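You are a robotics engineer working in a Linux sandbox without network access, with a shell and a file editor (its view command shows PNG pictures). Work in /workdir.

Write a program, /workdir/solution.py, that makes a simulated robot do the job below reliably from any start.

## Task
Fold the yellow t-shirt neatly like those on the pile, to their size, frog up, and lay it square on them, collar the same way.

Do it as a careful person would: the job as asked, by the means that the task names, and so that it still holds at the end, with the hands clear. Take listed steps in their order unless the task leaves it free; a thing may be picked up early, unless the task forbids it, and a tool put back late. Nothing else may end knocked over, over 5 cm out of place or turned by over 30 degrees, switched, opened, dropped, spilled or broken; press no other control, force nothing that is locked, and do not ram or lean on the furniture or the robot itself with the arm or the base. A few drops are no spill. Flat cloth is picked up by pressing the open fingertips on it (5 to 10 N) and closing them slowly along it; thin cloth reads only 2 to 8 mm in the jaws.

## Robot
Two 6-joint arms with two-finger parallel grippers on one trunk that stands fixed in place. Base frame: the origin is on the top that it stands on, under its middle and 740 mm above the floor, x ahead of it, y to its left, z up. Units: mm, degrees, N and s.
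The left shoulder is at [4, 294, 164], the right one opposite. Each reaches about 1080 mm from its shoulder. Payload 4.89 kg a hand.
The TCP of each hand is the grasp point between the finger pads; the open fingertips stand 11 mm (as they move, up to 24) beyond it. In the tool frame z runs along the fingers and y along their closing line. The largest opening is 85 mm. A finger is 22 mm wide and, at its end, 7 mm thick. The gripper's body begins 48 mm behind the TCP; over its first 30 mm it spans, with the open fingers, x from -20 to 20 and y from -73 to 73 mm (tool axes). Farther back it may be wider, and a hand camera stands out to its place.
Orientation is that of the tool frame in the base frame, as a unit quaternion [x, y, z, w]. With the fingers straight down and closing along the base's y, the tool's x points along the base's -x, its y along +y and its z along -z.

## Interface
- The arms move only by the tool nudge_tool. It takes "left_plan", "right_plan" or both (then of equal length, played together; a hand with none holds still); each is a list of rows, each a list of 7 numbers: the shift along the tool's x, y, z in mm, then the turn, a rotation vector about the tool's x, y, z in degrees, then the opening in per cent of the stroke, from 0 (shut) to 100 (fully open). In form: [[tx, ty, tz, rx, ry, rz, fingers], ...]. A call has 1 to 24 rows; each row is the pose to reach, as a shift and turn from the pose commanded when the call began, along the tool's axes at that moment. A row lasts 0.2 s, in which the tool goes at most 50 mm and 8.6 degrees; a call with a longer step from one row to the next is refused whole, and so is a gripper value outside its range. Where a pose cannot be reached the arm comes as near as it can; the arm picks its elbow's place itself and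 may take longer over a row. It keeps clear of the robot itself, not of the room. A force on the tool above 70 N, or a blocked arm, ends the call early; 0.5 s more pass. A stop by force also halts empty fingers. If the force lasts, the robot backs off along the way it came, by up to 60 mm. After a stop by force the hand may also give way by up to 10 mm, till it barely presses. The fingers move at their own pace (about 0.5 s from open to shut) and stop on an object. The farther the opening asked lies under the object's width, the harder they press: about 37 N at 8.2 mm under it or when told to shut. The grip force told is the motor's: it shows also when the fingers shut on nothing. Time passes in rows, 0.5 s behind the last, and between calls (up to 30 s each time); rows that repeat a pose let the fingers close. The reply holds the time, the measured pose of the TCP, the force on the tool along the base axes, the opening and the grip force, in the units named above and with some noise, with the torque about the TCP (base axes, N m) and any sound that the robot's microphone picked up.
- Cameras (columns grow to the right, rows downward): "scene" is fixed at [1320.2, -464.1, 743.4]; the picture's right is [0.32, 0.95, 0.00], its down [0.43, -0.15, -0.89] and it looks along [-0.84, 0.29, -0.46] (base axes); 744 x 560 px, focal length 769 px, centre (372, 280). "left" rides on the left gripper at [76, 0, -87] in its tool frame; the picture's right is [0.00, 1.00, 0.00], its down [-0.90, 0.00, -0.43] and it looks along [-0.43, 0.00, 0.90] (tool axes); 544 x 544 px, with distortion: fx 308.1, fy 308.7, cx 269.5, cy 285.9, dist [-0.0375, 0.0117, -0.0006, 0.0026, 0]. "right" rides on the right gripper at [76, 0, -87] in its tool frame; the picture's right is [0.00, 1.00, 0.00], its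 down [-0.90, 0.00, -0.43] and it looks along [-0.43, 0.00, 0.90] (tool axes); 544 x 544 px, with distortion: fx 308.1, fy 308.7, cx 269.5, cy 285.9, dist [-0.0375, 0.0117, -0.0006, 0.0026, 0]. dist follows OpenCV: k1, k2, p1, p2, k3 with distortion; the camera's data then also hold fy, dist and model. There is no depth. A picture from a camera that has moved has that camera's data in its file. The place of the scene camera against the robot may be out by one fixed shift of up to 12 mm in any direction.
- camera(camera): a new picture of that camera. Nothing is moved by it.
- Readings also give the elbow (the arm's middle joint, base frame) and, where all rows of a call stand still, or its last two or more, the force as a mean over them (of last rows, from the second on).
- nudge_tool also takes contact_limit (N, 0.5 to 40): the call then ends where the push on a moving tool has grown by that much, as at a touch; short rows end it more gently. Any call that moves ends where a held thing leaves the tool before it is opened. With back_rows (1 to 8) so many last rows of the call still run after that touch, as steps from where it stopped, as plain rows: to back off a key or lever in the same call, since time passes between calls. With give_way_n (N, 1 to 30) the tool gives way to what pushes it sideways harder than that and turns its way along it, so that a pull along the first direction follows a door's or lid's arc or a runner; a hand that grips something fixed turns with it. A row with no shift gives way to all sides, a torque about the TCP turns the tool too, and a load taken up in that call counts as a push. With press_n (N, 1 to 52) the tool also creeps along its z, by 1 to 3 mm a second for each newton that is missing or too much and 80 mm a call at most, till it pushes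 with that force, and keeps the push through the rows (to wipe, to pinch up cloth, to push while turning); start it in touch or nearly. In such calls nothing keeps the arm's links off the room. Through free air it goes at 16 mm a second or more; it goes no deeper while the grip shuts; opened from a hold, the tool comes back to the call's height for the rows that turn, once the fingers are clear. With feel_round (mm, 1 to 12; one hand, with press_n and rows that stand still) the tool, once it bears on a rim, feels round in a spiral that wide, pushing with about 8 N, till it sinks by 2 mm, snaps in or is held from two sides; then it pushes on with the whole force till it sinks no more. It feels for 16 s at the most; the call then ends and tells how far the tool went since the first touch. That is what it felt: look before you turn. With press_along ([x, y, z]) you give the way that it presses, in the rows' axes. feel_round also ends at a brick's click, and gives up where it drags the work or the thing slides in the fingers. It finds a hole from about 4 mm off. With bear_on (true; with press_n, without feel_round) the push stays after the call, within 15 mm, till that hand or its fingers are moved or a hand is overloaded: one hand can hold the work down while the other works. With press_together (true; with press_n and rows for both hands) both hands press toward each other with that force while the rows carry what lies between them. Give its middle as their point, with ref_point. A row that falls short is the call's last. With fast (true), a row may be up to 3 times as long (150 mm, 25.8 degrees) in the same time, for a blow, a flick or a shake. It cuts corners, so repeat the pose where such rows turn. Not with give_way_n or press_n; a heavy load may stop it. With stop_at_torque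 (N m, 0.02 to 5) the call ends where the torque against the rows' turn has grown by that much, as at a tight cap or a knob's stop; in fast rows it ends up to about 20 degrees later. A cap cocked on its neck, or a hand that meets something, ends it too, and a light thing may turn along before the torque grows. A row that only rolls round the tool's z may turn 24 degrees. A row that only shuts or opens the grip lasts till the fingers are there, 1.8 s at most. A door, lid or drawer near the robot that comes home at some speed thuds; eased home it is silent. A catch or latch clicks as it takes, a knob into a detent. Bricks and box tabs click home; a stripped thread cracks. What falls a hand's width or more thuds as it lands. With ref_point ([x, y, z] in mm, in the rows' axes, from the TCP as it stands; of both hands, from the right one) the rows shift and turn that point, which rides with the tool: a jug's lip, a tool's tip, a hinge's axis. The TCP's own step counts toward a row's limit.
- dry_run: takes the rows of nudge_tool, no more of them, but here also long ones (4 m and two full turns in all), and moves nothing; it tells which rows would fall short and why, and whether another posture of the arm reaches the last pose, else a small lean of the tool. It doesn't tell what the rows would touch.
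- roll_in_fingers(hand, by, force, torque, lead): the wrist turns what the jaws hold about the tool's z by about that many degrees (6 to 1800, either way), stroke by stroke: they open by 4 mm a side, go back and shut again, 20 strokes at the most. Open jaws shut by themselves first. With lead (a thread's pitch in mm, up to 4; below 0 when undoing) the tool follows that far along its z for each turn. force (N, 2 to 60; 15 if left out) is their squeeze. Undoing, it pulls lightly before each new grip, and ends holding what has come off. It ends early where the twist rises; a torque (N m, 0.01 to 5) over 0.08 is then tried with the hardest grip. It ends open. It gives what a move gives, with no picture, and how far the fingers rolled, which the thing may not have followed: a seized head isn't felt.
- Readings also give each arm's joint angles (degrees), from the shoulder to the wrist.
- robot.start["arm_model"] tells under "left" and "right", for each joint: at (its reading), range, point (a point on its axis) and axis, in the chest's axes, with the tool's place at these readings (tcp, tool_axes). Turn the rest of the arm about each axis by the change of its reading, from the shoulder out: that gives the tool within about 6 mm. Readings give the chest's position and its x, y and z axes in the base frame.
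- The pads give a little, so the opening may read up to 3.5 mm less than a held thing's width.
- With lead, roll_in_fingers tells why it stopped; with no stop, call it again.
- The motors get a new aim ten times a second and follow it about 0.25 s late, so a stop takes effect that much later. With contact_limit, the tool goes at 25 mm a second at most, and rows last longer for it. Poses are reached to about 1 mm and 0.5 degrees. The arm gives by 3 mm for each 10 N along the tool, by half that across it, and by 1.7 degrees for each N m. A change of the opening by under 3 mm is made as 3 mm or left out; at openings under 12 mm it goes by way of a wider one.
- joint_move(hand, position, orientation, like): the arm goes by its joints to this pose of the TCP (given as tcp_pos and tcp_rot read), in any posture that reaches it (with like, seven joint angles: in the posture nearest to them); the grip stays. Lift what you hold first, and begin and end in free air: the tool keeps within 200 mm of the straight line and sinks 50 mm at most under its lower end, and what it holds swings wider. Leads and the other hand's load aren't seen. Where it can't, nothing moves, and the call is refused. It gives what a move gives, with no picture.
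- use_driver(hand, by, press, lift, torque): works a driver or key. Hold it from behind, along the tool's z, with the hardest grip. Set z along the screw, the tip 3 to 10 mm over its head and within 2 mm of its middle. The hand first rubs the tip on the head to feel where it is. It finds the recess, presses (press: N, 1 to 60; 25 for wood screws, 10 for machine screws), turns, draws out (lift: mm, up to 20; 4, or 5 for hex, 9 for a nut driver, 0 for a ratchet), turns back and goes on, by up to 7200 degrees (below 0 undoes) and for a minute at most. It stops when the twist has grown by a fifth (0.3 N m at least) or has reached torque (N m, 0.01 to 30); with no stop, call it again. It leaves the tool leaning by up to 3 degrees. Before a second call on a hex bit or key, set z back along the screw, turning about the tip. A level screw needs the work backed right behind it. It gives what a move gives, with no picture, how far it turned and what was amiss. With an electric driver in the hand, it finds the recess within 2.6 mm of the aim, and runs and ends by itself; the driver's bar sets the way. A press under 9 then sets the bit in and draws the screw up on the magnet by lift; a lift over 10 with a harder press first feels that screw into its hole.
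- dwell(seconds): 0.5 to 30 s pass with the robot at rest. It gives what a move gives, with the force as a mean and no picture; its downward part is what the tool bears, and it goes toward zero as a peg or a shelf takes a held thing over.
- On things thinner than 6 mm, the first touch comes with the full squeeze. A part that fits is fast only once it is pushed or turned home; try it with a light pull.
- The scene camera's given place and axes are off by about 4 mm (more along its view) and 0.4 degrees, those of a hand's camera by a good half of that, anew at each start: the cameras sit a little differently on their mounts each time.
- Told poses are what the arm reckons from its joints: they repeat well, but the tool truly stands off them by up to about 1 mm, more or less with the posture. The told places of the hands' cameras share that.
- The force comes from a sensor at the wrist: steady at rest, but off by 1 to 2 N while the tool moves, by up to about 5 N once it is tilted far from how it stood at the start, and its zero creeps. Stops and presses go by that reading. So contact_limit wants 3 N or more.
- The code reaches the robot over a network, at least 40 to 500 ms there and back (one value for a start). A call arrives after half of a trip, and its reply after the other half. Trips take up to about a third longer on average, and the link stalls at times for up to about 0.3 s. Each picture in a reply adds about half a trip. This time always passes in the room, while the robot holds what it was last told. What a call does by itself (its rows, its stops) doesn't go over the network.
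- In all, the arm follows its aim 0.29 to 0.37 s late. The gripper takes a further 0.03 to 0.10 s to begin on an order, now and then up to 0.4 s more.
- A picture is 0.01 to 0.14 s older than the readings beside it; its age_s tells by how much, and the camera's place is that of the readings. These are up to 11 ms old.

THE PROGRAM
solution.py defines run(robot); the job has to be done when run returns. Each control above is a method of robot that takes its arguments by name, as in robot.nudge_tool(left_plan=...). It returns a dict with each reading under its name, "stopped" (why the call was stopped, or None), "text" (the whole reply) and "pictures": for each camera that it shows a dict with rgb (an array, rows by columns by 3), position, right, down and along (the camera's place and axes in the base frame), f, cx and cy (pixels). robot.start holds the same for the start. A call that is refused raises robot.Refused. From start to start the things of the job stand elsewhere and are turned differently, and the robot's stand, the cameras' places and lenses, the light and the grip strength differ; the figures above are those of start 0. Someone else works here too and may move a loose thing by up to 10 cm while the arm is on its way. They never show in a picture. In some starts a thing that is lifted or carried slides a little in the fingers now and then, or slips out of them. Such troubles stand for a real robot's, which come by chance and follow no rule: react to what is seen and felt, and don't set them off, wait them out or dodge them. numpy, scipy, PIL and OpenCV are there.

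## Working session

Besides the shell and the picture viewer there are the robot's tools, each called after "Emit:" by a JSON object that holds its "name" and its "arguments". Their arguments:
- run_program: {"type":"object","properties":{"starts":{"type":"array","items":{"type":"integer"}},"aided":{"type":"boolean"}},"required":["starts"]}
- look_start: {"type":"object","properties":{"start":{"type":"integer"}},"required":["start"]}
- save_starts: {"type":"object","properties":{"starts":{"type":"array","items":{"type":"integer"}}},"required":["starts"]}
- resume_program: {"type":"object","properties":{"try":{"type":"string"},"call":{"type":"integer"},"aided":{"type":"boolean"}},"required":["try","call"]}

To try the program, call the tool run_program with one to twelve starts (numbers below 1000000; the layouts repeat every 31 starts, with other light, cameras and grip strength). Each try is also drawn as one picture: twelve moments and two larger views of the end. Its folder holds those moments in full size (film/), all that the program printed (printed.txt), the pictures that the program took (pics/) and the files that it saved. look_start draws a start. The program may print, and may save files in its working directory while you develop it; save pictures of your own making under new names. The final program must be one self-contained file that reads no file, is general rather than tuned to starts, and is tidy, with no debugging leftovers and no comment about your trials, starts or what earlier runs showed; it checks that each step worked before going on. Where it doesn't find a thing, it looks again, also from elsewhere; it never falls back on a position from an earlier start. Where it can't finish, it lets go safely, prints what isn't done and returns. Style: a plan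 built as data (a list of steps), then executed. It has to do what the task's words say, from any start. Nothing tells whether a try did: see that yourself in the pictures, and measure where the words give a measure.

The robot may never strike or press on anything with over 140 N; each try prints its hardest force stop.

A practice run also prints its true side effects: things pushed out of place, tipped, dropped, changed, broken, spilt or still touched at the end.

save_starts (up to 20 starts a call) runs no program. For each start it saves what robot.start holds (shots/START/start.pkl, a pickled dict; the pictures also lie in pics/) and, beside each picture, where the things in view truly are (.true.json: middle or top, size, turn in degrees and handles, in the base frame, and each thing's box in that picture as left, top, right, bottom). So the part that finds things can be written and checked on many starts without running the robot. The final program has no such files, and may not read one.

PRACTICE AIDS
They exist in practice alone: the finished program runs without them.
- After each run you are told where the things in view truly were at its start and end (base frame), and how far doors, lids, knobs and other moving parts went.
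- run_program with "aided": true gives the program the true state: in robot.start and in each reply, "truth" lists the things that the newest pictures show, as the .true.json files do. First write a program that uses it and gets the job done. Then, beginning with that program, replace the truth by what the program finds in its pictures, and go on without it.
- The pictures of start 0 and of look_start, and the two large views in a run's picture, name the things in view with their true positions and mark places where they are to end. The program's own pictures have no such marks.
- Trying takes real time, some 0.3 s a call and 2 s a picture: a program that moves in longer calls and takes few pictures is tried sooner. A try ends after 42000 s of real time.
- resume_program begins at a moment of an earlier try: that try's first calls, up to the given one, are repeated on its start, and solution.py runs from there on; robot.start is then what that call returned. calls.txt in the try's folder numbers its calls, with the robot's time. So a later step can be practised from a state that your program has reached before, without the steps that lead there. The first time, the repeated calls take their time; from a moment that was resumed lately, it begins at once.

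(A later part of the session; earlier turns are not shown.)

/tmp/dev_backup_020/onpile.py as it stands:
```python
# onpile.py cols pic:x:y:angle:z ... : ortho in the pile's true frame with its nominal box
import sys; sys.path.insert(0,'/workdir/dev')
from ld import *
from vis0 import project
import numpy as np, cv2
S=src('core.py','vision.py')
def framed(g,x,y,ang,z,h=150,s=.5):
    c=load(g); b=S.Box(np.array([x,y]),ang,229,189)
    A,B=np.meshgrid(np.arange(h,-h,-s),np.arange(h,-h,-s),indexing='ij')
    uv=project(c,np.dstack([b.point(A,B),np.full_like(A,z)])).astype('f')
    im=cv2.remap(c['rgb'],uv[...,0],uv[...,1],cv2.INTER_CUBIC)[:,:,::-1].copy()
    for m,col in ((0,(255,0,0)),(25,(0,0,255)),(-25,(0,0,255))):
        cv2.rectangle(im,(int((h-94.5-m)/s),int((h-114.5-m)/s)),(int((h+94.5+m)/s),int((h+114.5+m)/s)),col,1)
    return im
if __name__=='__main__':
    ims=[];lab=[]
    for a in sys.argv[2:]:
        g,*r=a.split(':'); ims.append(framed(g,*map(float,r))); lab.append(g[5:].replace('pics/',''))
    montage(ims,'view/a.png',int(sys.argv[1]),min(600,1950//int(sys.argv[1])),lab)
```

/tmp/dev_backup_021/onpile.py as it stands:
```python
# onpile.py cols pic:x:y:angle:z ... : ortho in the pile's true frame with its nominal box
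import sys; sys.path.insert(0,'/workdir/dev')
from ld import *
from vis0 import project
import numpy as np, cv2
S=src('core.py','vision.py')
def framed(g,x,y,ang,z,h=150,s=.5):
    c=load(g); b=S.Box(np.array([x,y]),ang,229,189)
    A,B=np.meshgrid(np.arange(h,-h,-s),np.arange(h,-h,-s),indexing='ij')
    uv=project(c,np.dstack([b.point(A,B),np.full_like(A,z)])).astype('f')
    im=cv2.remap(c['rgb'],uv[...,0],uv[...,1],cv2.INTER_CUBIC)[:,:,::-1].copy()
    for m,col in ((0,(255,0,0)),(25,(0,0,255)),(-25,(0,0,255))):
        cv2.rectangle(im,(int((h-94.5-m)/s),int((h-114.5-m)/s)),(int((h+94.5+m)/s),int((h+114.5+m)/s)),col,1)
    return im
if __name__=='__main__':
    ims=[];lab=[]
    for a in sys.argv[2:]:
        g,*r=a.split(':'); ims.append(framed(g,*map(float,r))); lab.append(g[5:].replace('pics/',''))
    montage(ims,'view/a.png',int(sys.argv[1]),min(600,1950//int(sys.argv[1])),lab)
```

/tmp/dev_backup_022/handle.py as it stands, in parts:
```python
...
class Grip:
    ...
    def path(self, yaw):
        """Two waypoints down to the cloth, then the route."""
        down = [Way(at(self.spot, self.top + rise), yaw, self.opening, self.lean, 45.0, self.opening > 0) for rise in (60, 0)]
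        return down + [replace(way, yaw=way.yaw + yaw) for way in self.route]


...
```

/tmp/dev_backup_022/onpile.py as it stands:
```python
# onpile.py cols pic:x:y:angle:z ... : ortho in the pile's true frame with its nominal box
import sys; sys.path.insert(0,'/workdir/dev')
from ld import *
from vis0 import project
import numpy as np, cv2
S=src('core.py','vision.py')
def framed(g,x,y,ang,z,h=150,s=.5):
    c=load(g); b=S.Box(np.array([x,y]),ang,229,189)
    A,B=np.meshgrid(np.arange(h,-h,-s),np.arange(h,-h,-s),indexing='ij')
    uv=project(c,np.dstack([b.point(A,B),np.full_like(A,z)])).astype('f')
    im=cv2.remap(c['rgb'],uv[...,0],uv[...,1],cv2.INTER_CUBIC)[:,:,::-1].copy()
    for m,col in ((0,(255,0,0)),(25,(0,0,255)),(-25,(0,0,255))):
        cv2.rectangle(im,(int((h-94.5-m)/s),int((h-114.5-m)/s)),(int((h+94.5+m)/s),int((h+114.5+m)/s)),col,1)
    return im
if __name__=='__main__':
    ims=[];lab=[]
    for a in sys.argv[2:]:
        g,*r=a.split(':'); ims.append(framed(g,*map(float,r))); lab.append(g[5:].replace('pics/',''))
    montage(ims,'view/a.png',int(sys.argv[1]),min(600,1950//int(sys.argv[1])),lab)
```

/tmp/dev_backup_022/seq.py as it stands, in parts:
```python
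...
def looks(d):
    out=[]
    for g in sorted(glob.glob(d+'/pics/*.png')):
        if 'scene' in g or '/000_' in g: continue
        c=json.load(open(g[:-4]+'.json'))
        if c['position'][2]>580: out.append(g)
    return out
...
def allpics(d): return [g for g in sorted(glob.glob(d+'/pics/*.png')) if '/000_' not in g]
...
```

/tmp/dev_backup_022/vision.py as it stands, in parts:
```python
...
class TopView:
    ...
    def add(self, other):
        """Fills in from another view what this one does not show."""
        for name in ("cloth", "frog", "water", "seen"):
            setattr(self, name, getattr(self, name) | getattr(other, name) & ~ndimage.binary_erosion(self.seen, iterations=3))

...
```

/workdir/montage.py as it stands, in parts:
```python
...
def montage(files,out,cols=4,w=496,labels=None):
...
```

View /workdir/view/a.png

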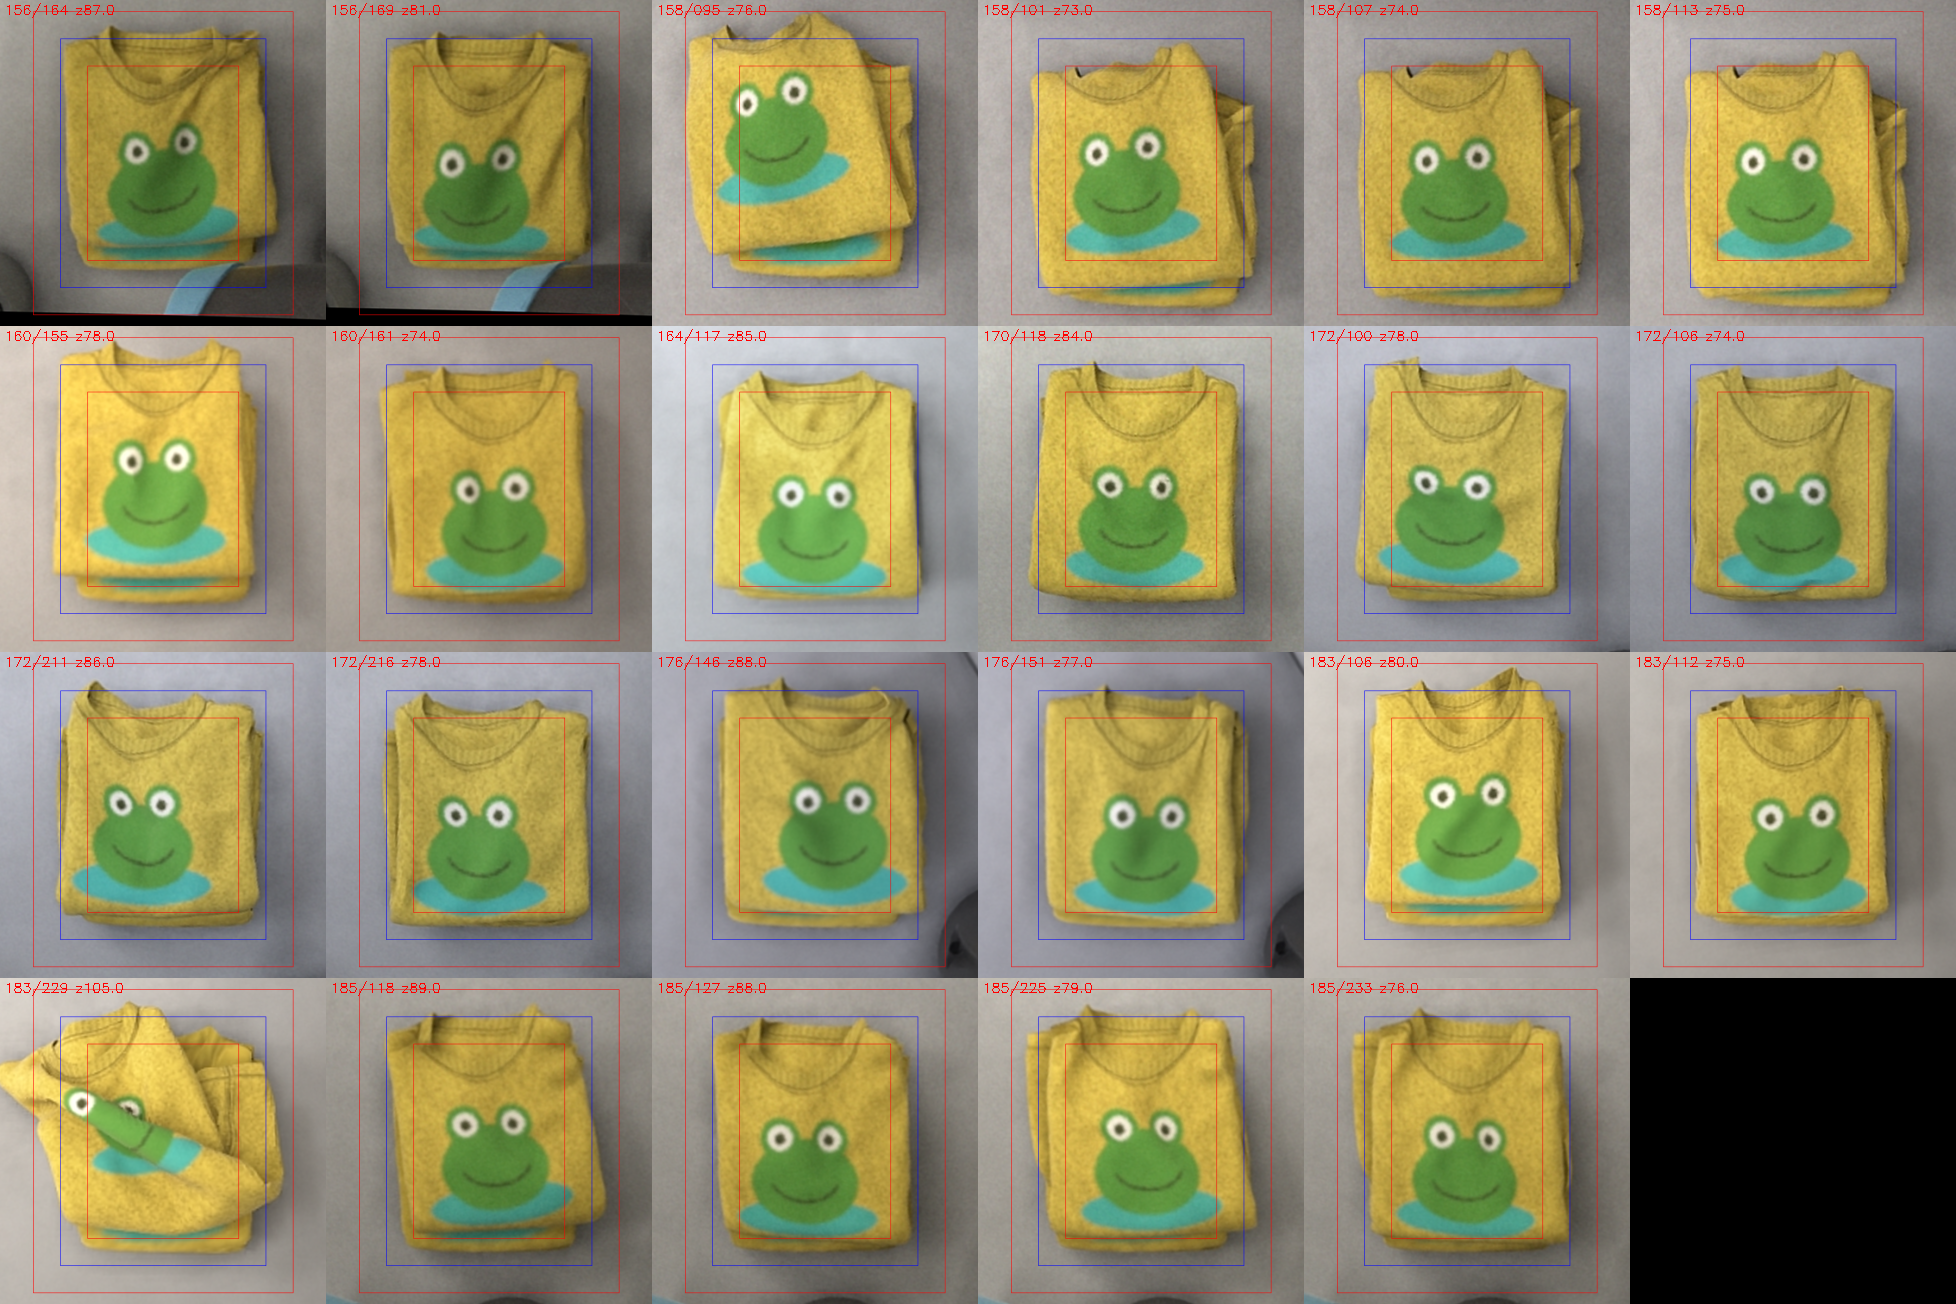

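```bash
cd /workdir && cat > dev/packets.py <<'EOF'
# packets.py cols pats : the packet after each half fold
import sys,re; sys.path.insert(0,'/workdir/dev')
from seq import *
import onpile
def entries(pats,key='halved'):
    for d in sorted(g for p in pats for g in glob.glob(p)):
        if not os.path.exists(d+'/log.txt'): continue
        L=open(d+'/log.txt').read().split('\n'); P=allpics(d); k=-1; body=None; lastlook=None; LK=looks(d); done=set()
        for i,l in enumerate(L):
            if re.match(r'#\d+ pic',l):
                k+=1
                if k<len(P) and P[k] in LK: lastlook=P[k]
            m=re.match(r'flat\? Box\(middle=array\(\[(.*?)\]\), angle=(?:np.float64\()?([-\d.]+)',l)
            if m: body=(*[float(x) for x in m[1].split(',')],float(m[2]))
            if l.startswith(key) and lastlook not in done:
                done.add(lastlook); ws=[]
                for j in range(i,len(L)):
                    if re.match(r'#\d+ pic',L[j]): break
                    ws+=[float(x) for x in re.findall(r' w (\S+)',L[j]) if float(x)<12]
                yield d,l,lastlook,body,ws[:2]
if __name__=='__main__':
    ims=[];lab=[]; cols=int(sys.argv[1]); w=None
    for d,l,g,b,ws in entries(sys.argv[2:]):
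        a=np.radians(b[2]); ims.append(onpile.framed(g,b[0]+90*np.cos(a),b[1]+90*np.sin(a),b[2],10.)); lab.append(d.split('start')[1]+' L%.0f %s'%(float(l.split()[2])-float(l.split()[1]),ws))
    montage(ims,'/workdir/view/a.png',cols,min(600,1960//cols),lab)
EOF
python3 dev/packets.py 5 'runs/022*'; grep -E "^(halved|profile|hem sides)" runs/022_start157/log.txt | cut -c1-330
```

```text
profile [1] [-5. -4. -0.  3.  5.  5.  5.  4.  4.  4.  3.  1.  0.  2.  2.  1.  1.  1.  0. -2.]
profile [1, -1] [-11. -10.  -6.  -1.   1.   1.   1.   2.   4.   4.   3.   3.   2.   4.   4.   3.   5.   5.   2.   2.  -8.  -6.  -2.  -1.  -1.  -1.   2.   4.   4.   5.   5.   5.   4.   2.   1.   1.   1.  -3.  -6.
hem sides (np.float64(80.36877770013211), np.float64(-84.60487401072857))
halved 0.04933616124044221 249.5090460485213 [-37. -30. -22. -15.  -9.  -1.   2.   8.  12.  15.   9. -24.  12.  42.  42.  35.  27.  19.  10.   4.   0. -11.]
profile [1] [3. 3. 5. 5. 4. 6. 6. 6. 5. 3. 3. 3. 2. 2. 2. 2. 1. 1. 1.]
profile [1, -1] [-4. -3. -3. -1. -1.  0.  0. -2. -2. -3. -3. -3. -4. -2. -2. -2. -3. -3. -3. -5. -9. -9. -7. -5. -4. -4. -4. -4. -3. -3. -3. -4. -4. -4. -4. -1. -1. -1. -1. -3.]
hem sides (np.float64(86.41300831450906), np.float64(-79.85890938205992))
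halved 17.014670314463636 266.681619558453 [-38. -32. -26. -19. -13.  -5.   1.   6.  12.  14.  -4. -28.  22.  36.  34.  27.  21.  13.   5.  -0.  -8. -16.]
```

View /workdir/view/a.png

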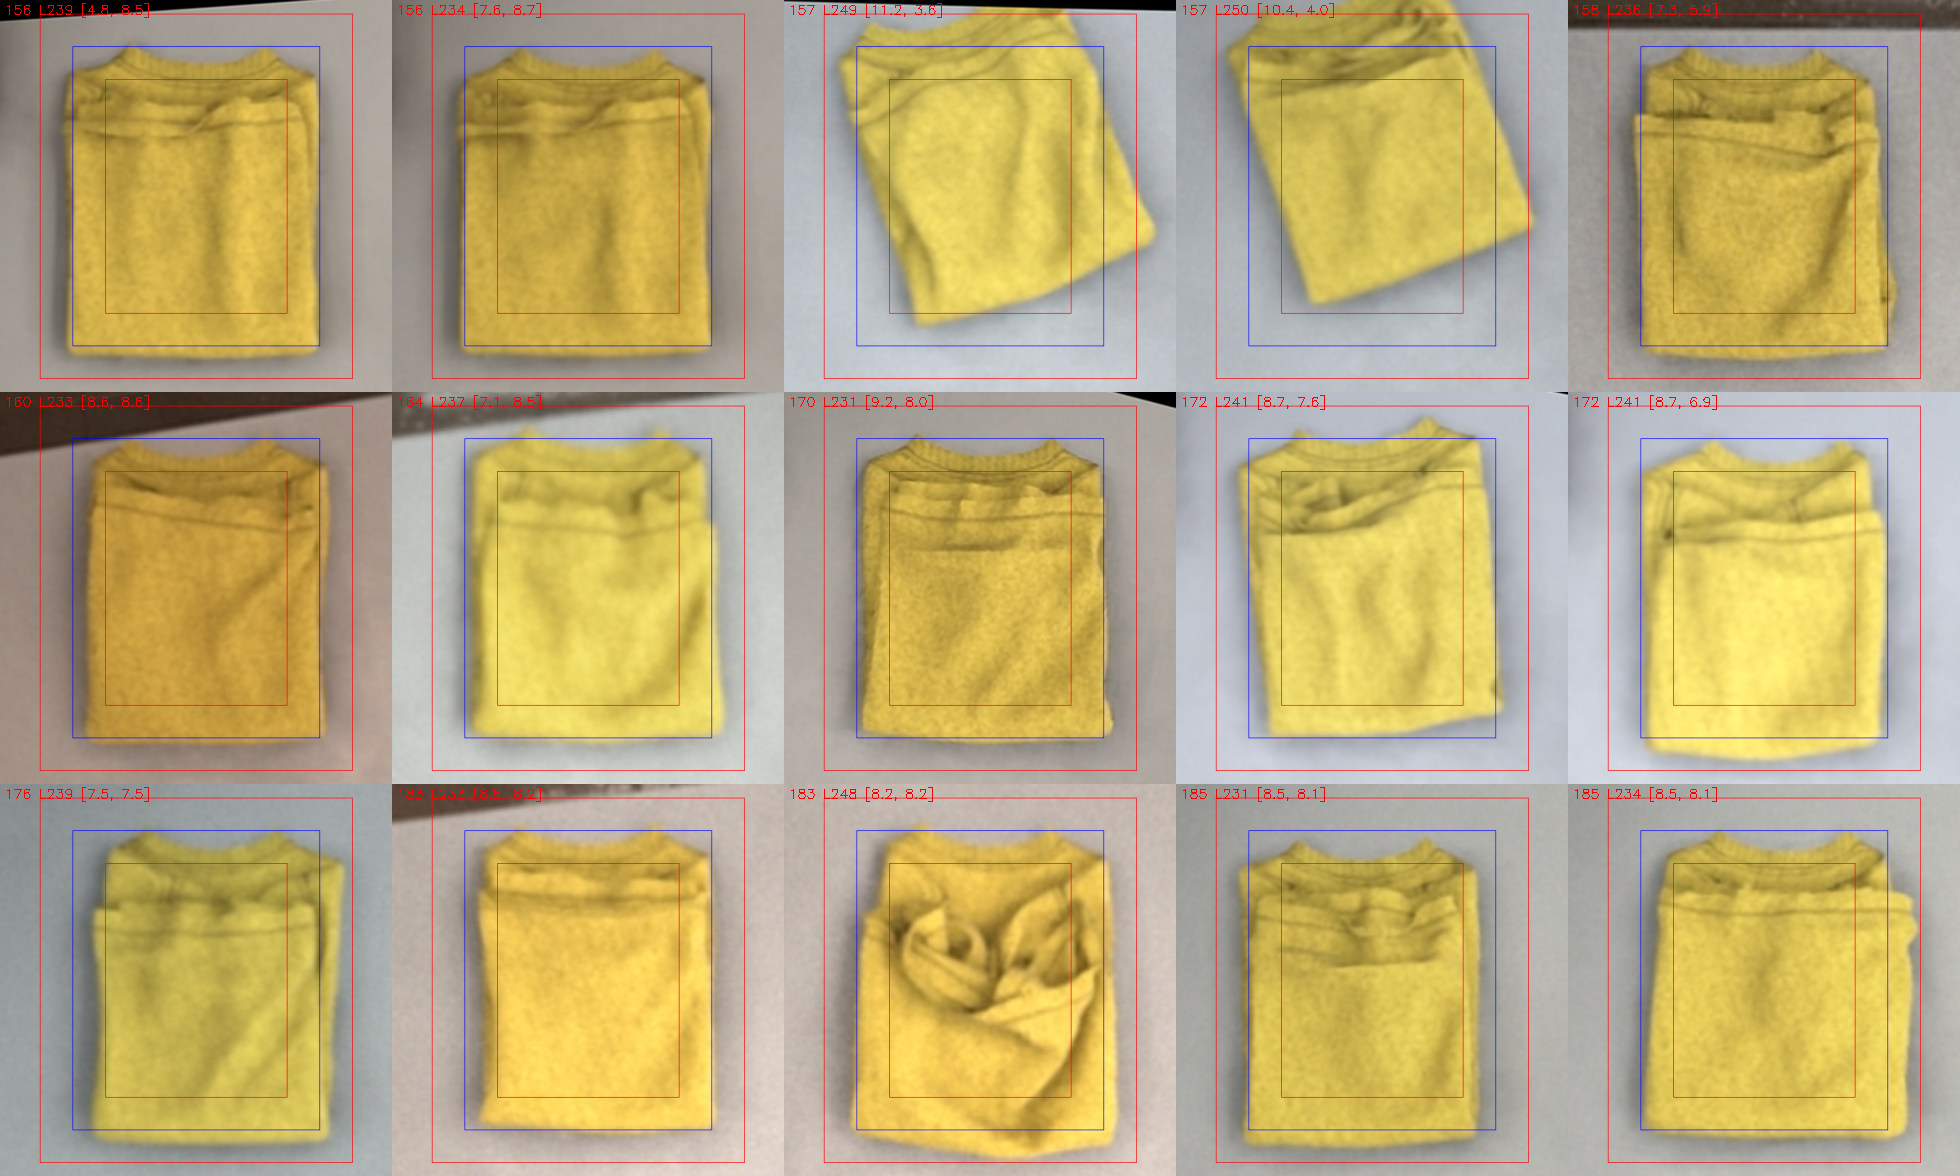

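```bash
cd /workdir && for r in 157 172 170; do echo == $r; awk '/STEP fold the hem/{c++} c==1{print} /halved/{if(c==1) exit}' runs/022_start$r/log.txt | cut -c1-170; done; echo == 158; awk '/STEP turn/{c++} c==1{print} /on pile/{if(c==1) exit}' runs/022_start158/log.txt | cut -c1-170
```

```text
== 157
STEP fold the hem up to the shoulders
hem sides (np.float64(80.36877770013211), np.float64(-84.60487401072857))
take 1 strain 0 {'right': (array([614.4, -20.9]), 91), 'left': (array([612.1, 104.1]), -89)}
#73 t=168.3 (+5.6) real=50 rows=15  
      left tip [612.6 104.4  10.5] yaw -89 lean [4.9 0.1] F [0.1, -0.2, 0.8] w 31.7 gf 0.0
      right tip [614.6 -20.4  12. ] yaw 91 lean [ 5.  -9.8] F [0.5, -1.9, -0.6] w 32.0 gf 0.0
#74 t=170.4 (+2.1) real=134 rows=4 {'press_n': 7.0} 
      left tip [612.9 101.9   6.7] yaw -89 lean [4.9 0.1] F [-0.9, 0.1, 4.0] w 8.8 gf 1.4
      right tip [614.5 -17.    4.4] yaw 91 lean [ 5.  -9.8] F [1.7, -1.8, 7.0] w 8.5 gf 1.8
#75 t=172.5 (+2.1) real=144 rows=4  
      left tip [612.3 103.1   6.7] yaw -89 lean [4.7 0.4] F [0.4, -1.7, 4.0] w 2.3 gf 41.9
      right tip [614.4 -18.4   3.9] yaw 91 lean [ 5.  -9.9] F [0.1, 0.5, 7.7] w 2.0 gf 41.9
#76 t=175.4 (+2.9) real=170 rows=10  
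      left tip [325.4  99.9 106.1] yaw -89 lean [-42.5  -0.7] F [1.0, -1.1, 1.6] w 2.3 gf 42.1
      right tip [326.8 -27.2 106. ] yaw 91 lean [-33.5 -10. ] F [0.9, 1.4, 0.7] w 2.0 gf 41.8
#77 t=178.3 (+2.9) real=173 rows=10  
      left tip [291.2  98.7  92.7] yaw -89 lean [-34.7  -0.5] F [-0.2, -1.0, 1.3] w 26.5 gf 0.2
      right tip [294.  -26.3  91.3] yaw 91 lean [-25.9  -9.6] F [0.1, 1.6, -0.8] w 25.9 gf 0.1
#78 t=180.8 (+2.5) real=112 rows=9  
      left tip [232.4  96.6 101.6] yaw -89 lean [-34.7  -0.5] F [0.2, -0.7, 1.5] w 26.5 gf 0.0
      right tip [234.4 -28.  101.4] yaw 91 lean [-25.9  -9.6] F [0.0, 1.1, -1.0] w 25.9 gf 0.0
#79 t=185.6 (+4.8) real=30 rows=17  
      left tip [492.  150.4 540.9] yaw -0 lean [2.7 0.1] F [-1.0, -0.8, -0.1] w 85.1 gf 0.0
      right tip [ 384.  -320.3  398.5] yaw 0 lean [11.8 -0.2] F [-0.2, -0.7, -1.4] w 85.1 gf 0.0
#80 pic right {"centre": [300.0, 51.0, 13.0], "corners": [[421.0, -6.0, 16.0], [357.0, 168.0, 19.0], [176.0, 97.0, 6.0], [214.0, -68.0, 4.0]], "top_z": 45.0, "own_corners
#81 pic left {"centre": [300.0, 51.0, 13.0], "corners": [[421.0, -6.0, 16.0], [357.0, 168.0, 19.0], [176.0, 97.0, 6.0], [214.0, -68.0, 4.0]], "top_z": 45.0, "own_corners"
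#82 t=187.8 (+2.2) real=8 rows=6  
      left tip [330.6  63.1 357.5] yaw 0 lean [11.9 -0.1] F [-0.6, 0.0, -0.5] w 85.1 gf 0.0
      right tip [ 383.5 -319.2  397.2] yaw 0 lean [11.9 -0.1] F [0.2, -0.6, -0.6] w 85.1 gf 0.1
#83 pic left {"centre": [300.0, 51.0, 13.0], "corners": [[421.0, -6.0, 16.0], [357.0, 168.0, 19.0], [176.0, 97.0, 6.0], [214.0, -68.0, 4.0]], "top_z": 45.0, "own_corners"
halved 0.04933616124044221 249.5090460485213 [-37. -30. -22. -15.  -9.  -1.   2.   8.  12.  15.   9. -24.  12.  42.  42.  35.  27.  19.  10.   4.   0. -11.]
== 172
STEP fold the hem up to the shoulders
hem sides (np.float64(90.79200015260702), np.float64(-87.73946525351886))
take 1 strain 0 {'right': (array([648.6,  50.2]), 101), 'left': (array([620. , 185.8]), -79)}
#60 t=144.6 (+6.0) real=36 rows=16  
      left tip [620.  186.6  10.2] yaw -79 lean [5.  0.9] F [-0.7, 1.0, 1.0] w 31.5 gf 0.1
      right tip [649.5  49.8  10.8] yaw 101 lean [ 5.8 -4.1] F [0.0, 0.1, 0.5] w 32.0 gf 0.0
#61 t=146.8 (+2.2) real=159 rows=4 {'press_n': 7.0} 
      left tip [621.4 184.5   7.9] yaw -79 lean [4.8 1.3] F [-0.1, 0.7, 5.9] w 8.7 gf 1.9
      right tip [648.6  52.    4.5] yaw 101 lean [ 5.5 -4.1] F [0.4, 0.3, 7.6] w 9.2 gf 2.4
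#62 t=148.4 (+1.6) real=138 rows=4  
      left tip [620.3 185.7   7.6] yaw -79 lean [4.6 0.9] F [0.0, -1.1, 6.0] w 3.9 gf 24.2
      right tip [648.7  50.9   4.8] yaw 101 lean [ 5.6 -4.4] F [-0.2, 2.0, 7.9] w 3.2 gf 39.4
#63 t=151.4 (+3.0) real=438 rows=10  
      left tip [347.3 135.3 103.5] yaw -79 lean [-41.4  -9.5] F [0.3, -0.2, 0.1] w 3.2 gf 38.4
      right tip [371.6  -3.1 105.8] yaw 100 lean [-41.9 -18.5] F [-0.7, 0.3, 0.4] w 3.2 gf 38.8
#64 t=155.1 (+3.7) real=225 rows=10  
      left tip [316.9 128.6  92.4] yaw -79 lean [-34.1  -6.7] F [-0.6, -0.2, 0.0] w 26.5 gf 0.1
      right tip [338.   -8.2  94.1] yaw 101 lean [-34.3 -15.7] F [-0.9, -0.2, 0.5] w 26.0 gf 0.1
#65 t=158.5 (+3.4) real=92 rows=9  
      left tip [258.5 117.4 102.4] yaw -79 lean [-34.1  -6.7] F [0.4, -0.6, -0.2] w 26.5 gf 0.0
      right tip [282.6 -18.9 104.3] yaw 101 lean [-34.1 -15.7] F [-0.3, 0.1, 0.5] w 26.0 gf 0.0
#66 t=162.9 (+4.4) real=14 rows=18  
      left tip [491.8 150.5 541.1] yaw 0 lean [ 3.  -0.2] F [0.1, 1.1, -0.9] w 84.9 gf 0.1
      right tip [ 342.  -269.6  395.6] yaw -0 lean [ 3.1 -0.2] F [0.3, 0.4, -0.5] w 85.1 gf 0.0
#67 pic right {"centre": [353.0, 72.0, 13.0], "corners": [[473.0, 14.0, 12.0], [414.0, 183.0, 12.0], [218.0, 123.0, 9.0], [275.0, -51.0, 6.0]], "top_z": 45.0, "own_corner
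#68 pic left {"centre": [353.0, 72.0, 13.0], "corners": [[473.0, 14.0, 12.0], [414.0, 183.0, 12.0], [218.0, 123.0, 9.0], [275.0, -51.0, 6.0]], "top_z": 45.0, "own_corners
halved -20.141305989477758 220.7459802660168 [ -7.  -4.  -0.   3.   6.   9.  11.  15.  17.  17.   5.   5.   3.   1.  -1.  -3.  -4.  -6.  -7. -10.]
== 170
STEP fold the hem up to the shoulders
hem sides (np.float64(83.60240107390277), np.float64(-83.45101477169948))
take 1 strain 0 {'right': (array([643. , 105.5]), 103), 'left': (array([610.8, 228.4]), -77)}
#73 t=177.4 (+5.9) real=35 rows=17  
      left tip [611.7 228.6   9.6] yaw -77 lean [4.9 1.1] F [0.2, 0.2, 0.6] w 31.5 gf 0.2
      right tip [642.9 105.4  11.8] yaw 103 lean [ 7.4 -8.5] F [-0.6, -0.2, 0.8] w 32.0 gf 0.0
#74 t=179.6 (+2.2) real=124 rows=4 {'press_n': 7.0} 
      left tip [612.4 226.    4. ] yaw -77 lean [4.7 1.1] F [0.7, 1.4, 8.8] w 9.2 gf 1.6
      right tip [642.6 108.6   6.2] yaw 104 lean [ 6.8 -8.4] F [-0.1, -0.2, 3.9] w 8.8 gf 0.1
#75 t=181.2 (+1.6) real=96 rows=4  
      left tip [611.8 227.5   3.9] yaw -77 lean [4.7 1.1] F [0.9, -1.6, 8.4] w 3.2 gf 28.6
      right tip [642.4 107.    6.2] yaw 103 lean [ 7.2 -8.9] F [-0.8, 1.1, 4.2] w 2.0 gf 11.1
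#76 t=184.1 (+2.9) real=232 rows=10  
      left tip [336.7 164.8 104.2] yaw -77 lean [-41.1 -11.7] F [-1.8, -1.4, -0.3] w 2.8 gf 28.6
      right tip [364.5  38.3 108.6] yaw 104 lean [-41.5 -20.8] F [0.0, 1.7, -1.0] w 2.0 gf 11.3
#77 t=186.9 (+2.8) real=147 rows=10  
      left tip [305.8 156.8  92.1] yaw -77 lean [-33.7  -8.3] F [-2.1, -1.3, 0.4] w 26.0 gf 0.2
      right tip [332.4  32.   94.2] yaw 103 lean [-33.8 -16.9] F [-0.4, 1.2, -0.8] w 26.0 gf 0.0
#78 t=189.4 (+2.5) real=78 rows=9  
      left tip [248.7 142.4 102.6] yaw -77 lean [-33.8  -8.2] F [-2.0, -1.8, -0.5] w 26.0 gf 0.0
      right tip [275.   18.6 104. ] yaw 103 lean [-33.9 -16.8] F [-0.2, 1.4, -0.6] w 26.0 gf 0.1
#79 t=193.8 (+4.4) real=16 rows=18  
      left tip [490.6 149.9 540.9] yaw 0 lean [2.7 0. ] F [-0.9, 0.3, -0.5] w 84.8 gf 0.1
      right tip [ 353.9 -269.3  396.5] yaw 0 lean [ 3.  -0.2] F [-0.3, 0.8, 0.0] w 84.8 gf 0.1
#80 pic right {"centre": [362.0, 109.0, 13.0], "corners": [[472.0, 38.0, 13.0], [434.0, 217.0, 10.0], [233.0, 163.0, 5.0], [274.0, -10.0, 5.0]], "top_z": 43.0, "own_corne
#81 pic left {"centre": [362.0, 109.0, 13.0], "corners": [[472.0, 38.0, 13.0], [434.0, 217.0, 10.0], [233.0, 163.0, 5.0], [274.0, -10.0, 5.0]], "top_z": 43.0, "own_corner
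halved -24.98767770052378 205.7817933138252 [ 5.  4.  4.  3.  4.  5.  7.  7.  7.  6.  3.  1.  2.  1. -0. -2. -2. -2.]
== 158
STEP turn the shirt over onto the pile
packet -31.395010034319657 204.58663256131774 0.6215127736693447 154.8799834871478 58.80221214465274
take 1 strain 0 {'left': (array([585.,  45.]), -89), 'right': (array([578.6, -87.1]), 91)}
#61 t=158.1 (+7.3) real=39 rows=15  
      left tip [584.1  44.7  10.3] yaw -89 lean [6.3 5.1] F [0.1, 0.3, 1.0] w 59.7 gf 0.0
      right tip [579.2 -89.3  10.6] yaw 91 lean [ 6.2 -4.7] F [-0.4, -0.9, 1.0] w 59.7 gf 0.3
#62 t=160.5 (+2.4) real=221 rows=4 {'press_n': 10.0} 
      left tip [583.3  41.1   5.4] yaw -89 lean [6.3 5.4] F [-3.3, -0.5, 15.0] w 18.1 gf 5.4
      right tip [578.7 -85.7   6.1] yaw 91 lean [ 6.3 -4.7] F [-3.2, -1.8, 14.5] w 17.6 gf 5.6
#63 t=162.3 (+1.8) real=274 rows=4  
      left tip [583.6  42.5   5.8] yaw -90 lean [6.1 5.5] F [-0.1, -1.6, 13.9] w 7.3 gf 27.3
      right tip [579.  -86.6   6.6] yaw 91 lean [ 6.1 -4.9] F [-1.2, 1.9, 13.9] w 5.9 gf 26.9
#64 t=165.5 (+3.2) real=350 rows=10  
      left tip [474.8  43.8 206.2] yaw -89 lean [0.2 0. ] F [-0.5, -0.1, -0.9] w 6.5 gf 24.4
      right tip [467.8 -88.9 208.4] yaw 91 lean [ 0.2 -8.8] F [-0.3, 0.0, -0.4] w 5.7 gf 25.4
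#65 t=169.3 (+3.8) real=257 rows=10  
      left tip [480.1 262.2 235.8] yaw -105 lean [ 0.1 -0.2] F [0.6, -0.3, -0.2] w 6.5 gf 24.2
      right tip [438.4 137.3 237.6] yaw 75 lean [ 0.1 -8.9] F [0.3, -0.3, -0.1] w 5.7 gf 25.1
#66 t=172.4 (+3.1) real=324 rows=10  
      left tip [413.  345.4 156.5] yaw -109 lean [0.1 0.1] F [0.5, 0.2, 1.0] w 6.5 gf 23.8
      right tip [362.5 224.7 157.5] yaw 71 lean [ 0.2 -8.6] F [0.2, -0.7, 0.3] w 5.7 gf 25.4
#67 t=176.3 (+3.9) real=377 rows=10  
      left tip [322.9 377.   62.3] yaw -109 lean [9.2 0.1] F [0.0, 0.7, 0.4] w 33.5 gf 0.4
      right tip [272.9 257.   67.7] yaw 71 lean [27.  -8.8] F [-0.9, -2.8, 1.8] w 34.0 gf 0.0
#68 t=179.1 (+2.8) real=198 rows=10   right hand out of reach, approached as far as the arm can: row 9 (row 9: the arm would meet the other arm; short by 17.0 mm and 2.0 
      left tip [236.8 407.6 109.2] yaw -109 lean [ 17.9 -15.2] F [-0.2, 1.5, -0.1] w 33.5 gf 0.1
      right tip [187.2 286.5 104.4] yaw 71 lean [57.8 -8.5] F [-1.5, -4.4, -0.1] w 34.0 gf 0.5
#69 t=180.3 (+1.2) real=63 rows=1  
      left tip [235.1 407.9 133.6] yaw -109 lean [ 18.1 -17.6] F [-0.3, 1.3, -0.1] w 33.5 gf 0.1
      right tip [185.3 287.7 144.8] yaw 71 lean [62.6 -9.1] F [-1.8, -5.1, -0.2] w 34.0 gf 0.5
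#70 t=184.5 (+4.2) real=184 rows=16  
      left tip [418.9 301.4 397.7] yaw 0 lean [12.4  0.4] F [-0.8, 1.0, -0.1] w 85.3 gf 0.1
      right tip [ 490.  -152.9  542.2] yaw -0 lean [12.1 -0.2] F [-0.4, -0.8, 0.8] w 85.3 gf 0.0
#71 pic left {"centre": [312.0, 288.0, 52.0], "corners": [[184.0, 223.0, 8.0], [394.0, 184.0, 52.0], [428.0, 366.0, 61.0], [288.0, 418.0, 43.0]], "top_z": 76.0, "own_corn
#72 pic right {"centre": [312.0, 288.0, 52.0], "corners": [[184.0, 223.0, 8.0], [394.0, 184.0, 52.0], [428.0, 366.0, 61.0], [288.0, 418.0, 43.0]], "top_z": 76.0, "own_cor
on pile [64.3 39.6] 9.064016706260077 31.059252663012188 5976.0
```

```bash
cd /workdir && python3 dev/seq.py 6 runs/022_start162 runs/022_start158:7
```

```text
(no output)
```

View /workdir/view/a.png

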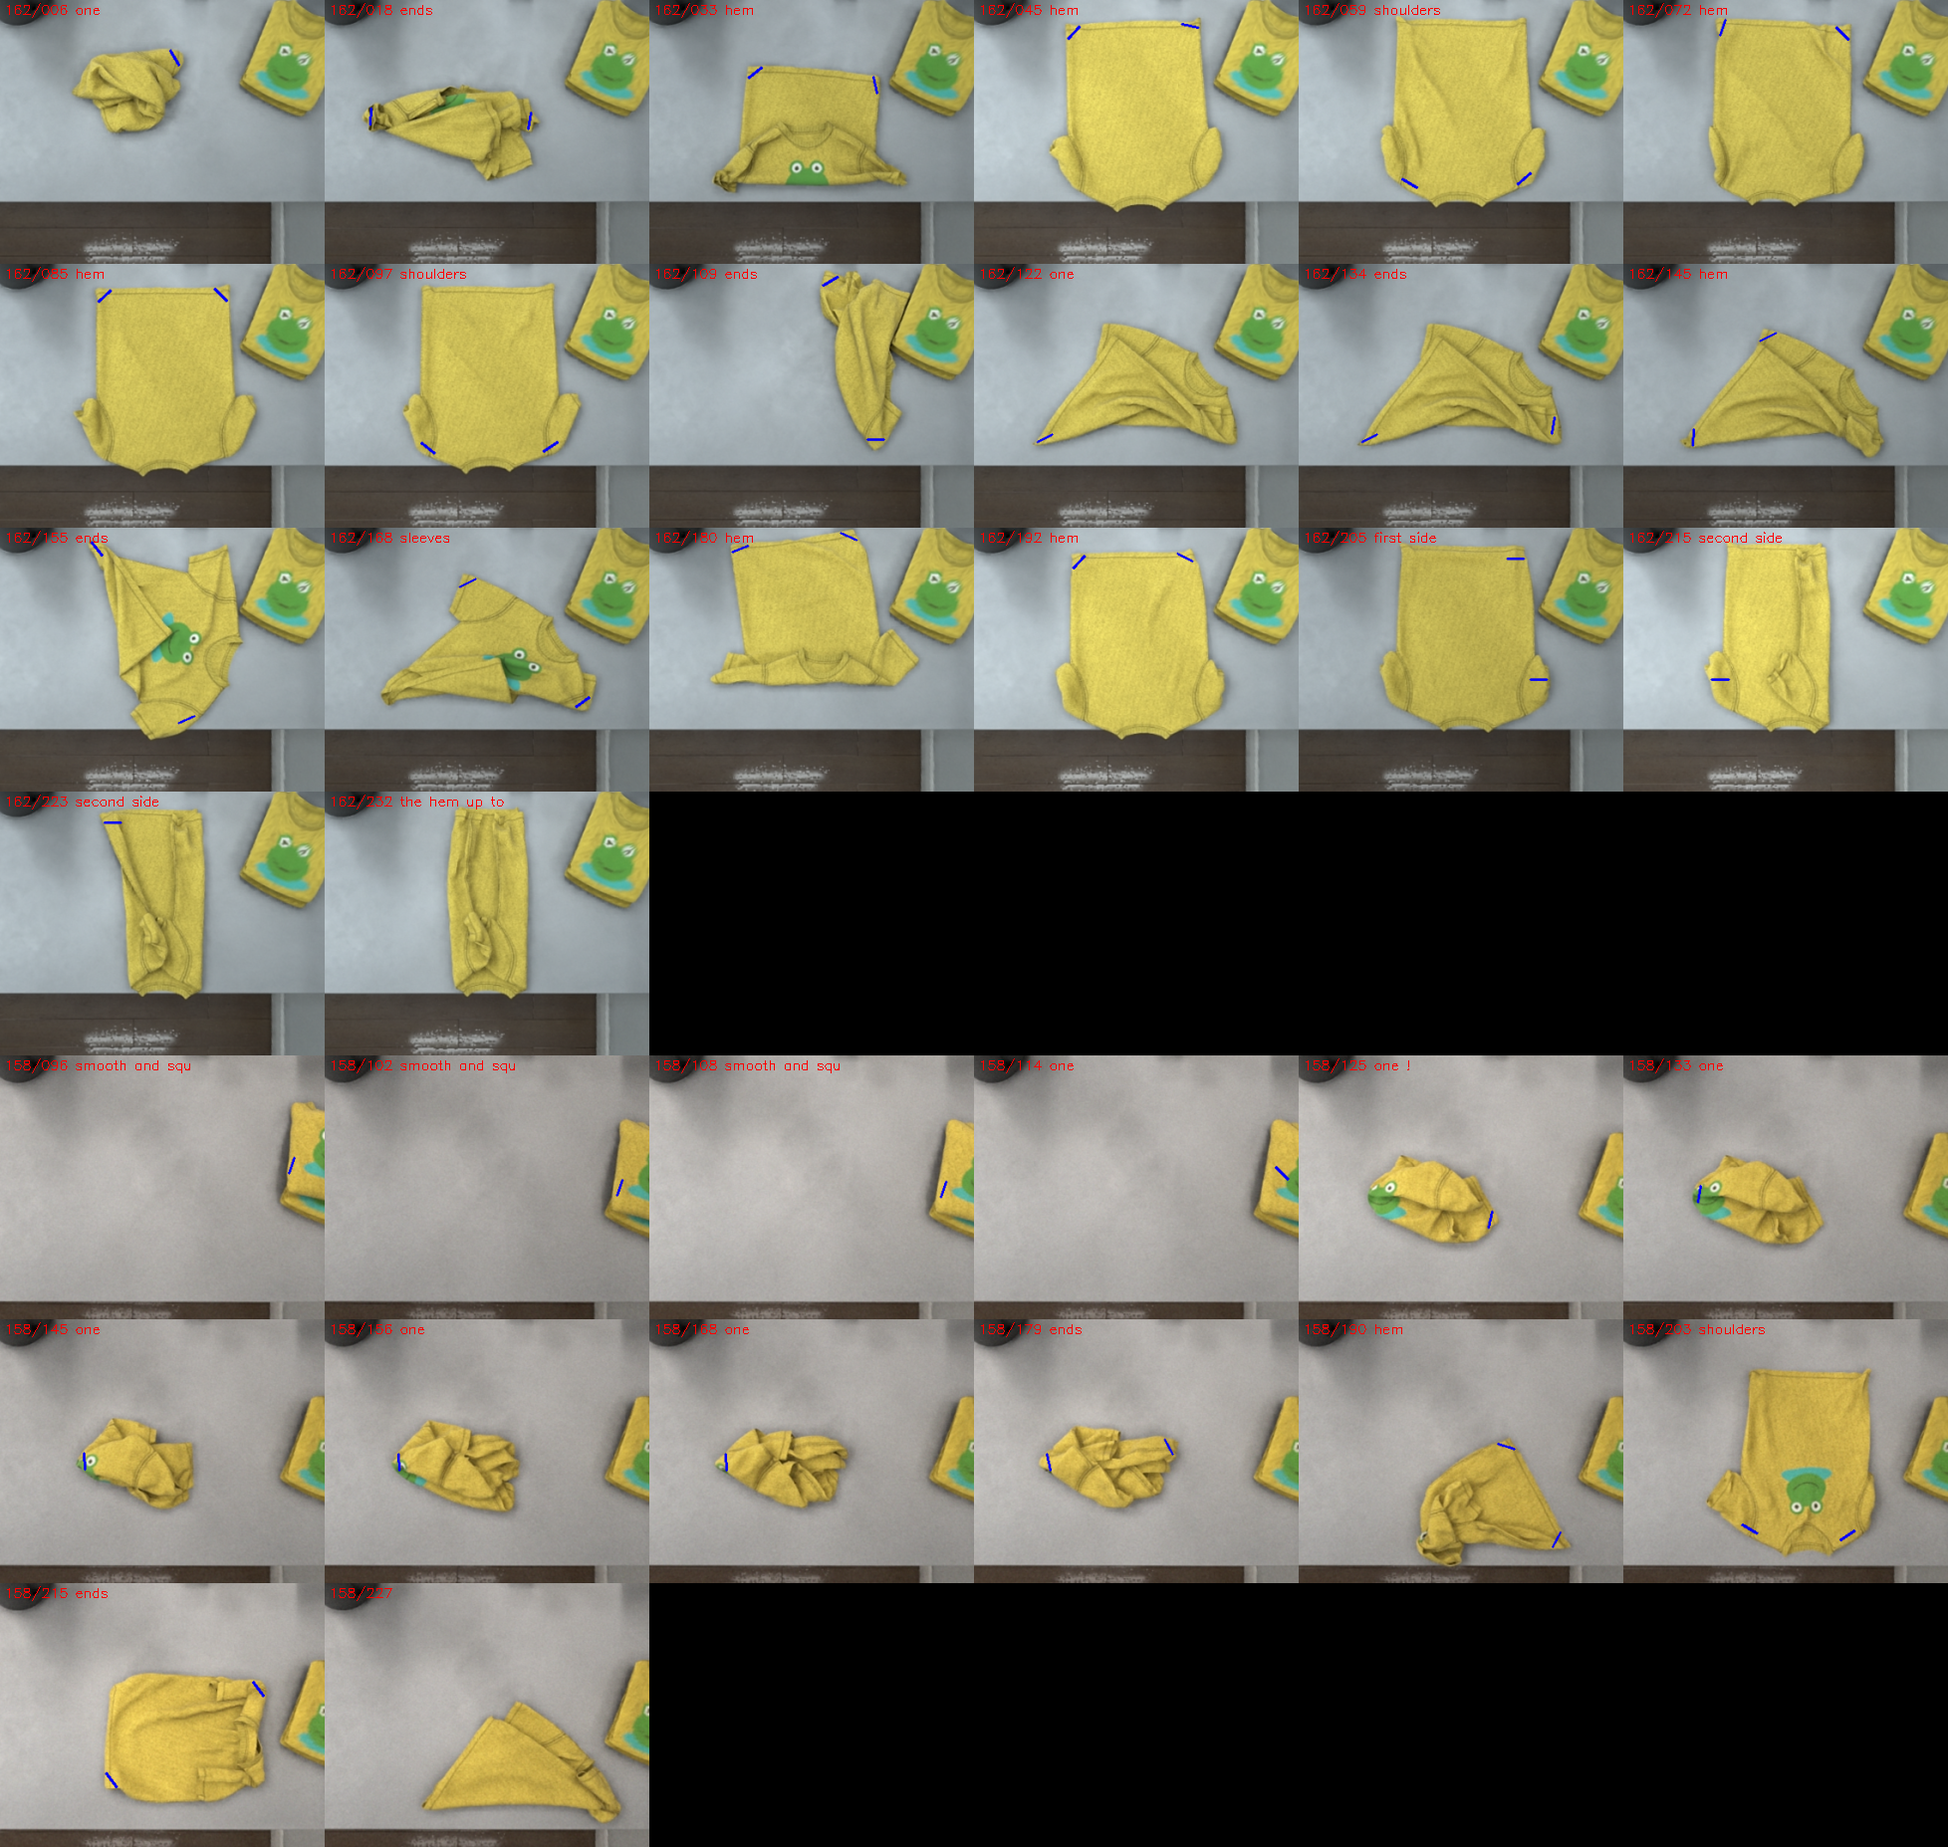

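```bash
cd /workdir && grep -E "^(flat|no collar|MOVE|body|span|SUCC|FAIL)" runs/022_start162/log.txt | sed 's/np.float64//g; s/array//g; s/\([0-9]\.[0-9]\)[0-9]*/\1/g' | cut -c1-220 | head -40; python3 dev/seq.py 6 runs/022_start164:8 runs/022_start170:9 runs/022_start156:0:9
```

```text
MOVE one
body None off inf hem None ends (([ 342., -370.]), ([354.,  40.])) face up True
MOVE ends
span 370.3 gained 54.9
body Box(middle=([374.1, -86.1]), angle=(-3.6), length=(286.5), width=(313.3)) off 10 hem (([254.,  76.]), ([ 226., -224.])) ends (([ 232., -230.]), ([498., 140.])) face up True
MOVE hem
flat? Box(middle=([342.3, -81.8]), angle=(1.6), length=(443.5), width=(317.9)) off 1.9 sleeves -204.1 196.1
body Box(middle=([342.3, -81.8]), angle=(1.6), length=(443.5), width=(317.9)) off 2 hem (([114.,  64.]), ([ 130., -246.])) ends (([ 126., -242.]), ([504.,  82.])) face up False
MOVE hem
flat? Box(middle=([336.3, -81.2]), angle=(-1.1), length=(439.3), width=(307.6)) off 2.2 sleeves -183.3 197.5
body Box(middle=([336.3, -81.2]), angle=(-1.1), length=(439.3), width=(307.6)) off 2 hem (([112.,  66.]), ([ 110., -230.])) ends (([ 108., -228.]), ([498.,  84.])) face up False
MOVE shoulders
body Box(middle=([336.5, -94.9]), angle=(-4.3), length=(432.8), width=(318.5)) off 4 hem (([128.,  66.]), ([ 118., -244.])) ends (([ 114., -240.]), ([516.,  62.])) face up False
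MOVE hem
flat? Box(middle=([346.8, -78.5]), angle=(-0.1), length=(442.7), width=(313.7)) off 4.4 sleeves -209.3 214.7
body Box(middle=([346.8, -78.5]), angle=(-0.1), length=(442.7), width=(313.7)) off 4 hem (([120.,  72.]), ([ 132., -236.])) ends (([ 128., -232.]), ([518.,  84.])) face up False
MOVE hem
flat? Box(middle=([342.7, -79.9]), angle=(-0.3), length=(438.1), width=(311.4)) off 3.3 sleeves -196.5 217.3
body Box(middle=([342.7, -79.9]), angle=(-0.3), length=(438.1), width=(311.4)) off 3 hem (([116.,  72.]), ([ 122., -228.])) ends (([ 512., -234.]), ([116.,  72.])) face up False
MOVE shoulders
body None off inf hem None ends (([ 88., -46.]), ([506.,  70.])) face up False
MOVE ends
span 382.0 gained 43.0
MOVE one
body None off inf hem None ends (([ 490., -316.]), ([452., 152.])) face up False
MOVE ends
body None off inf hem (([ 224., -130.]), ([ 490., -322.])) ends (([ 488., -324.]), ([486., 148.])) face up False
MOVE hem
body None off inf hem None ends (([ 100., -246.]), ([536., -18.])) face up True
MOVE ends
body None off inf hem None ends (([ 462., -328.]), ([428., 174.])) face up True
MOVE sleeves
span 384.6 gained 37.1
body Box(middle=([274. , -92.9]), angle=(5.4), length=(362.3), width=(316.2)) off 15 hem (([74., 14.]), ([ 108., -264.])) ends (([ 112., -268.]), ([384., 168.])) face up False
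MOVE hem
span 240.7 gained 9.2
flat? Box(middle=([347.1, -73.1]), angle=(1.6), length=(439.8), width=(314.2)) off 4.6 sleeves -200.3 192.8
body Box(middle=([347.1, -73.1]), angle=(1.6), length=(439.8), width=(314.2)) off 5 hem (([120.,  44.]), ([ 132., -226.])) ends (([ 132., -226.]), ([498., 108.])) face up False
MOVE hem
span 235.6 gained 15.0
```

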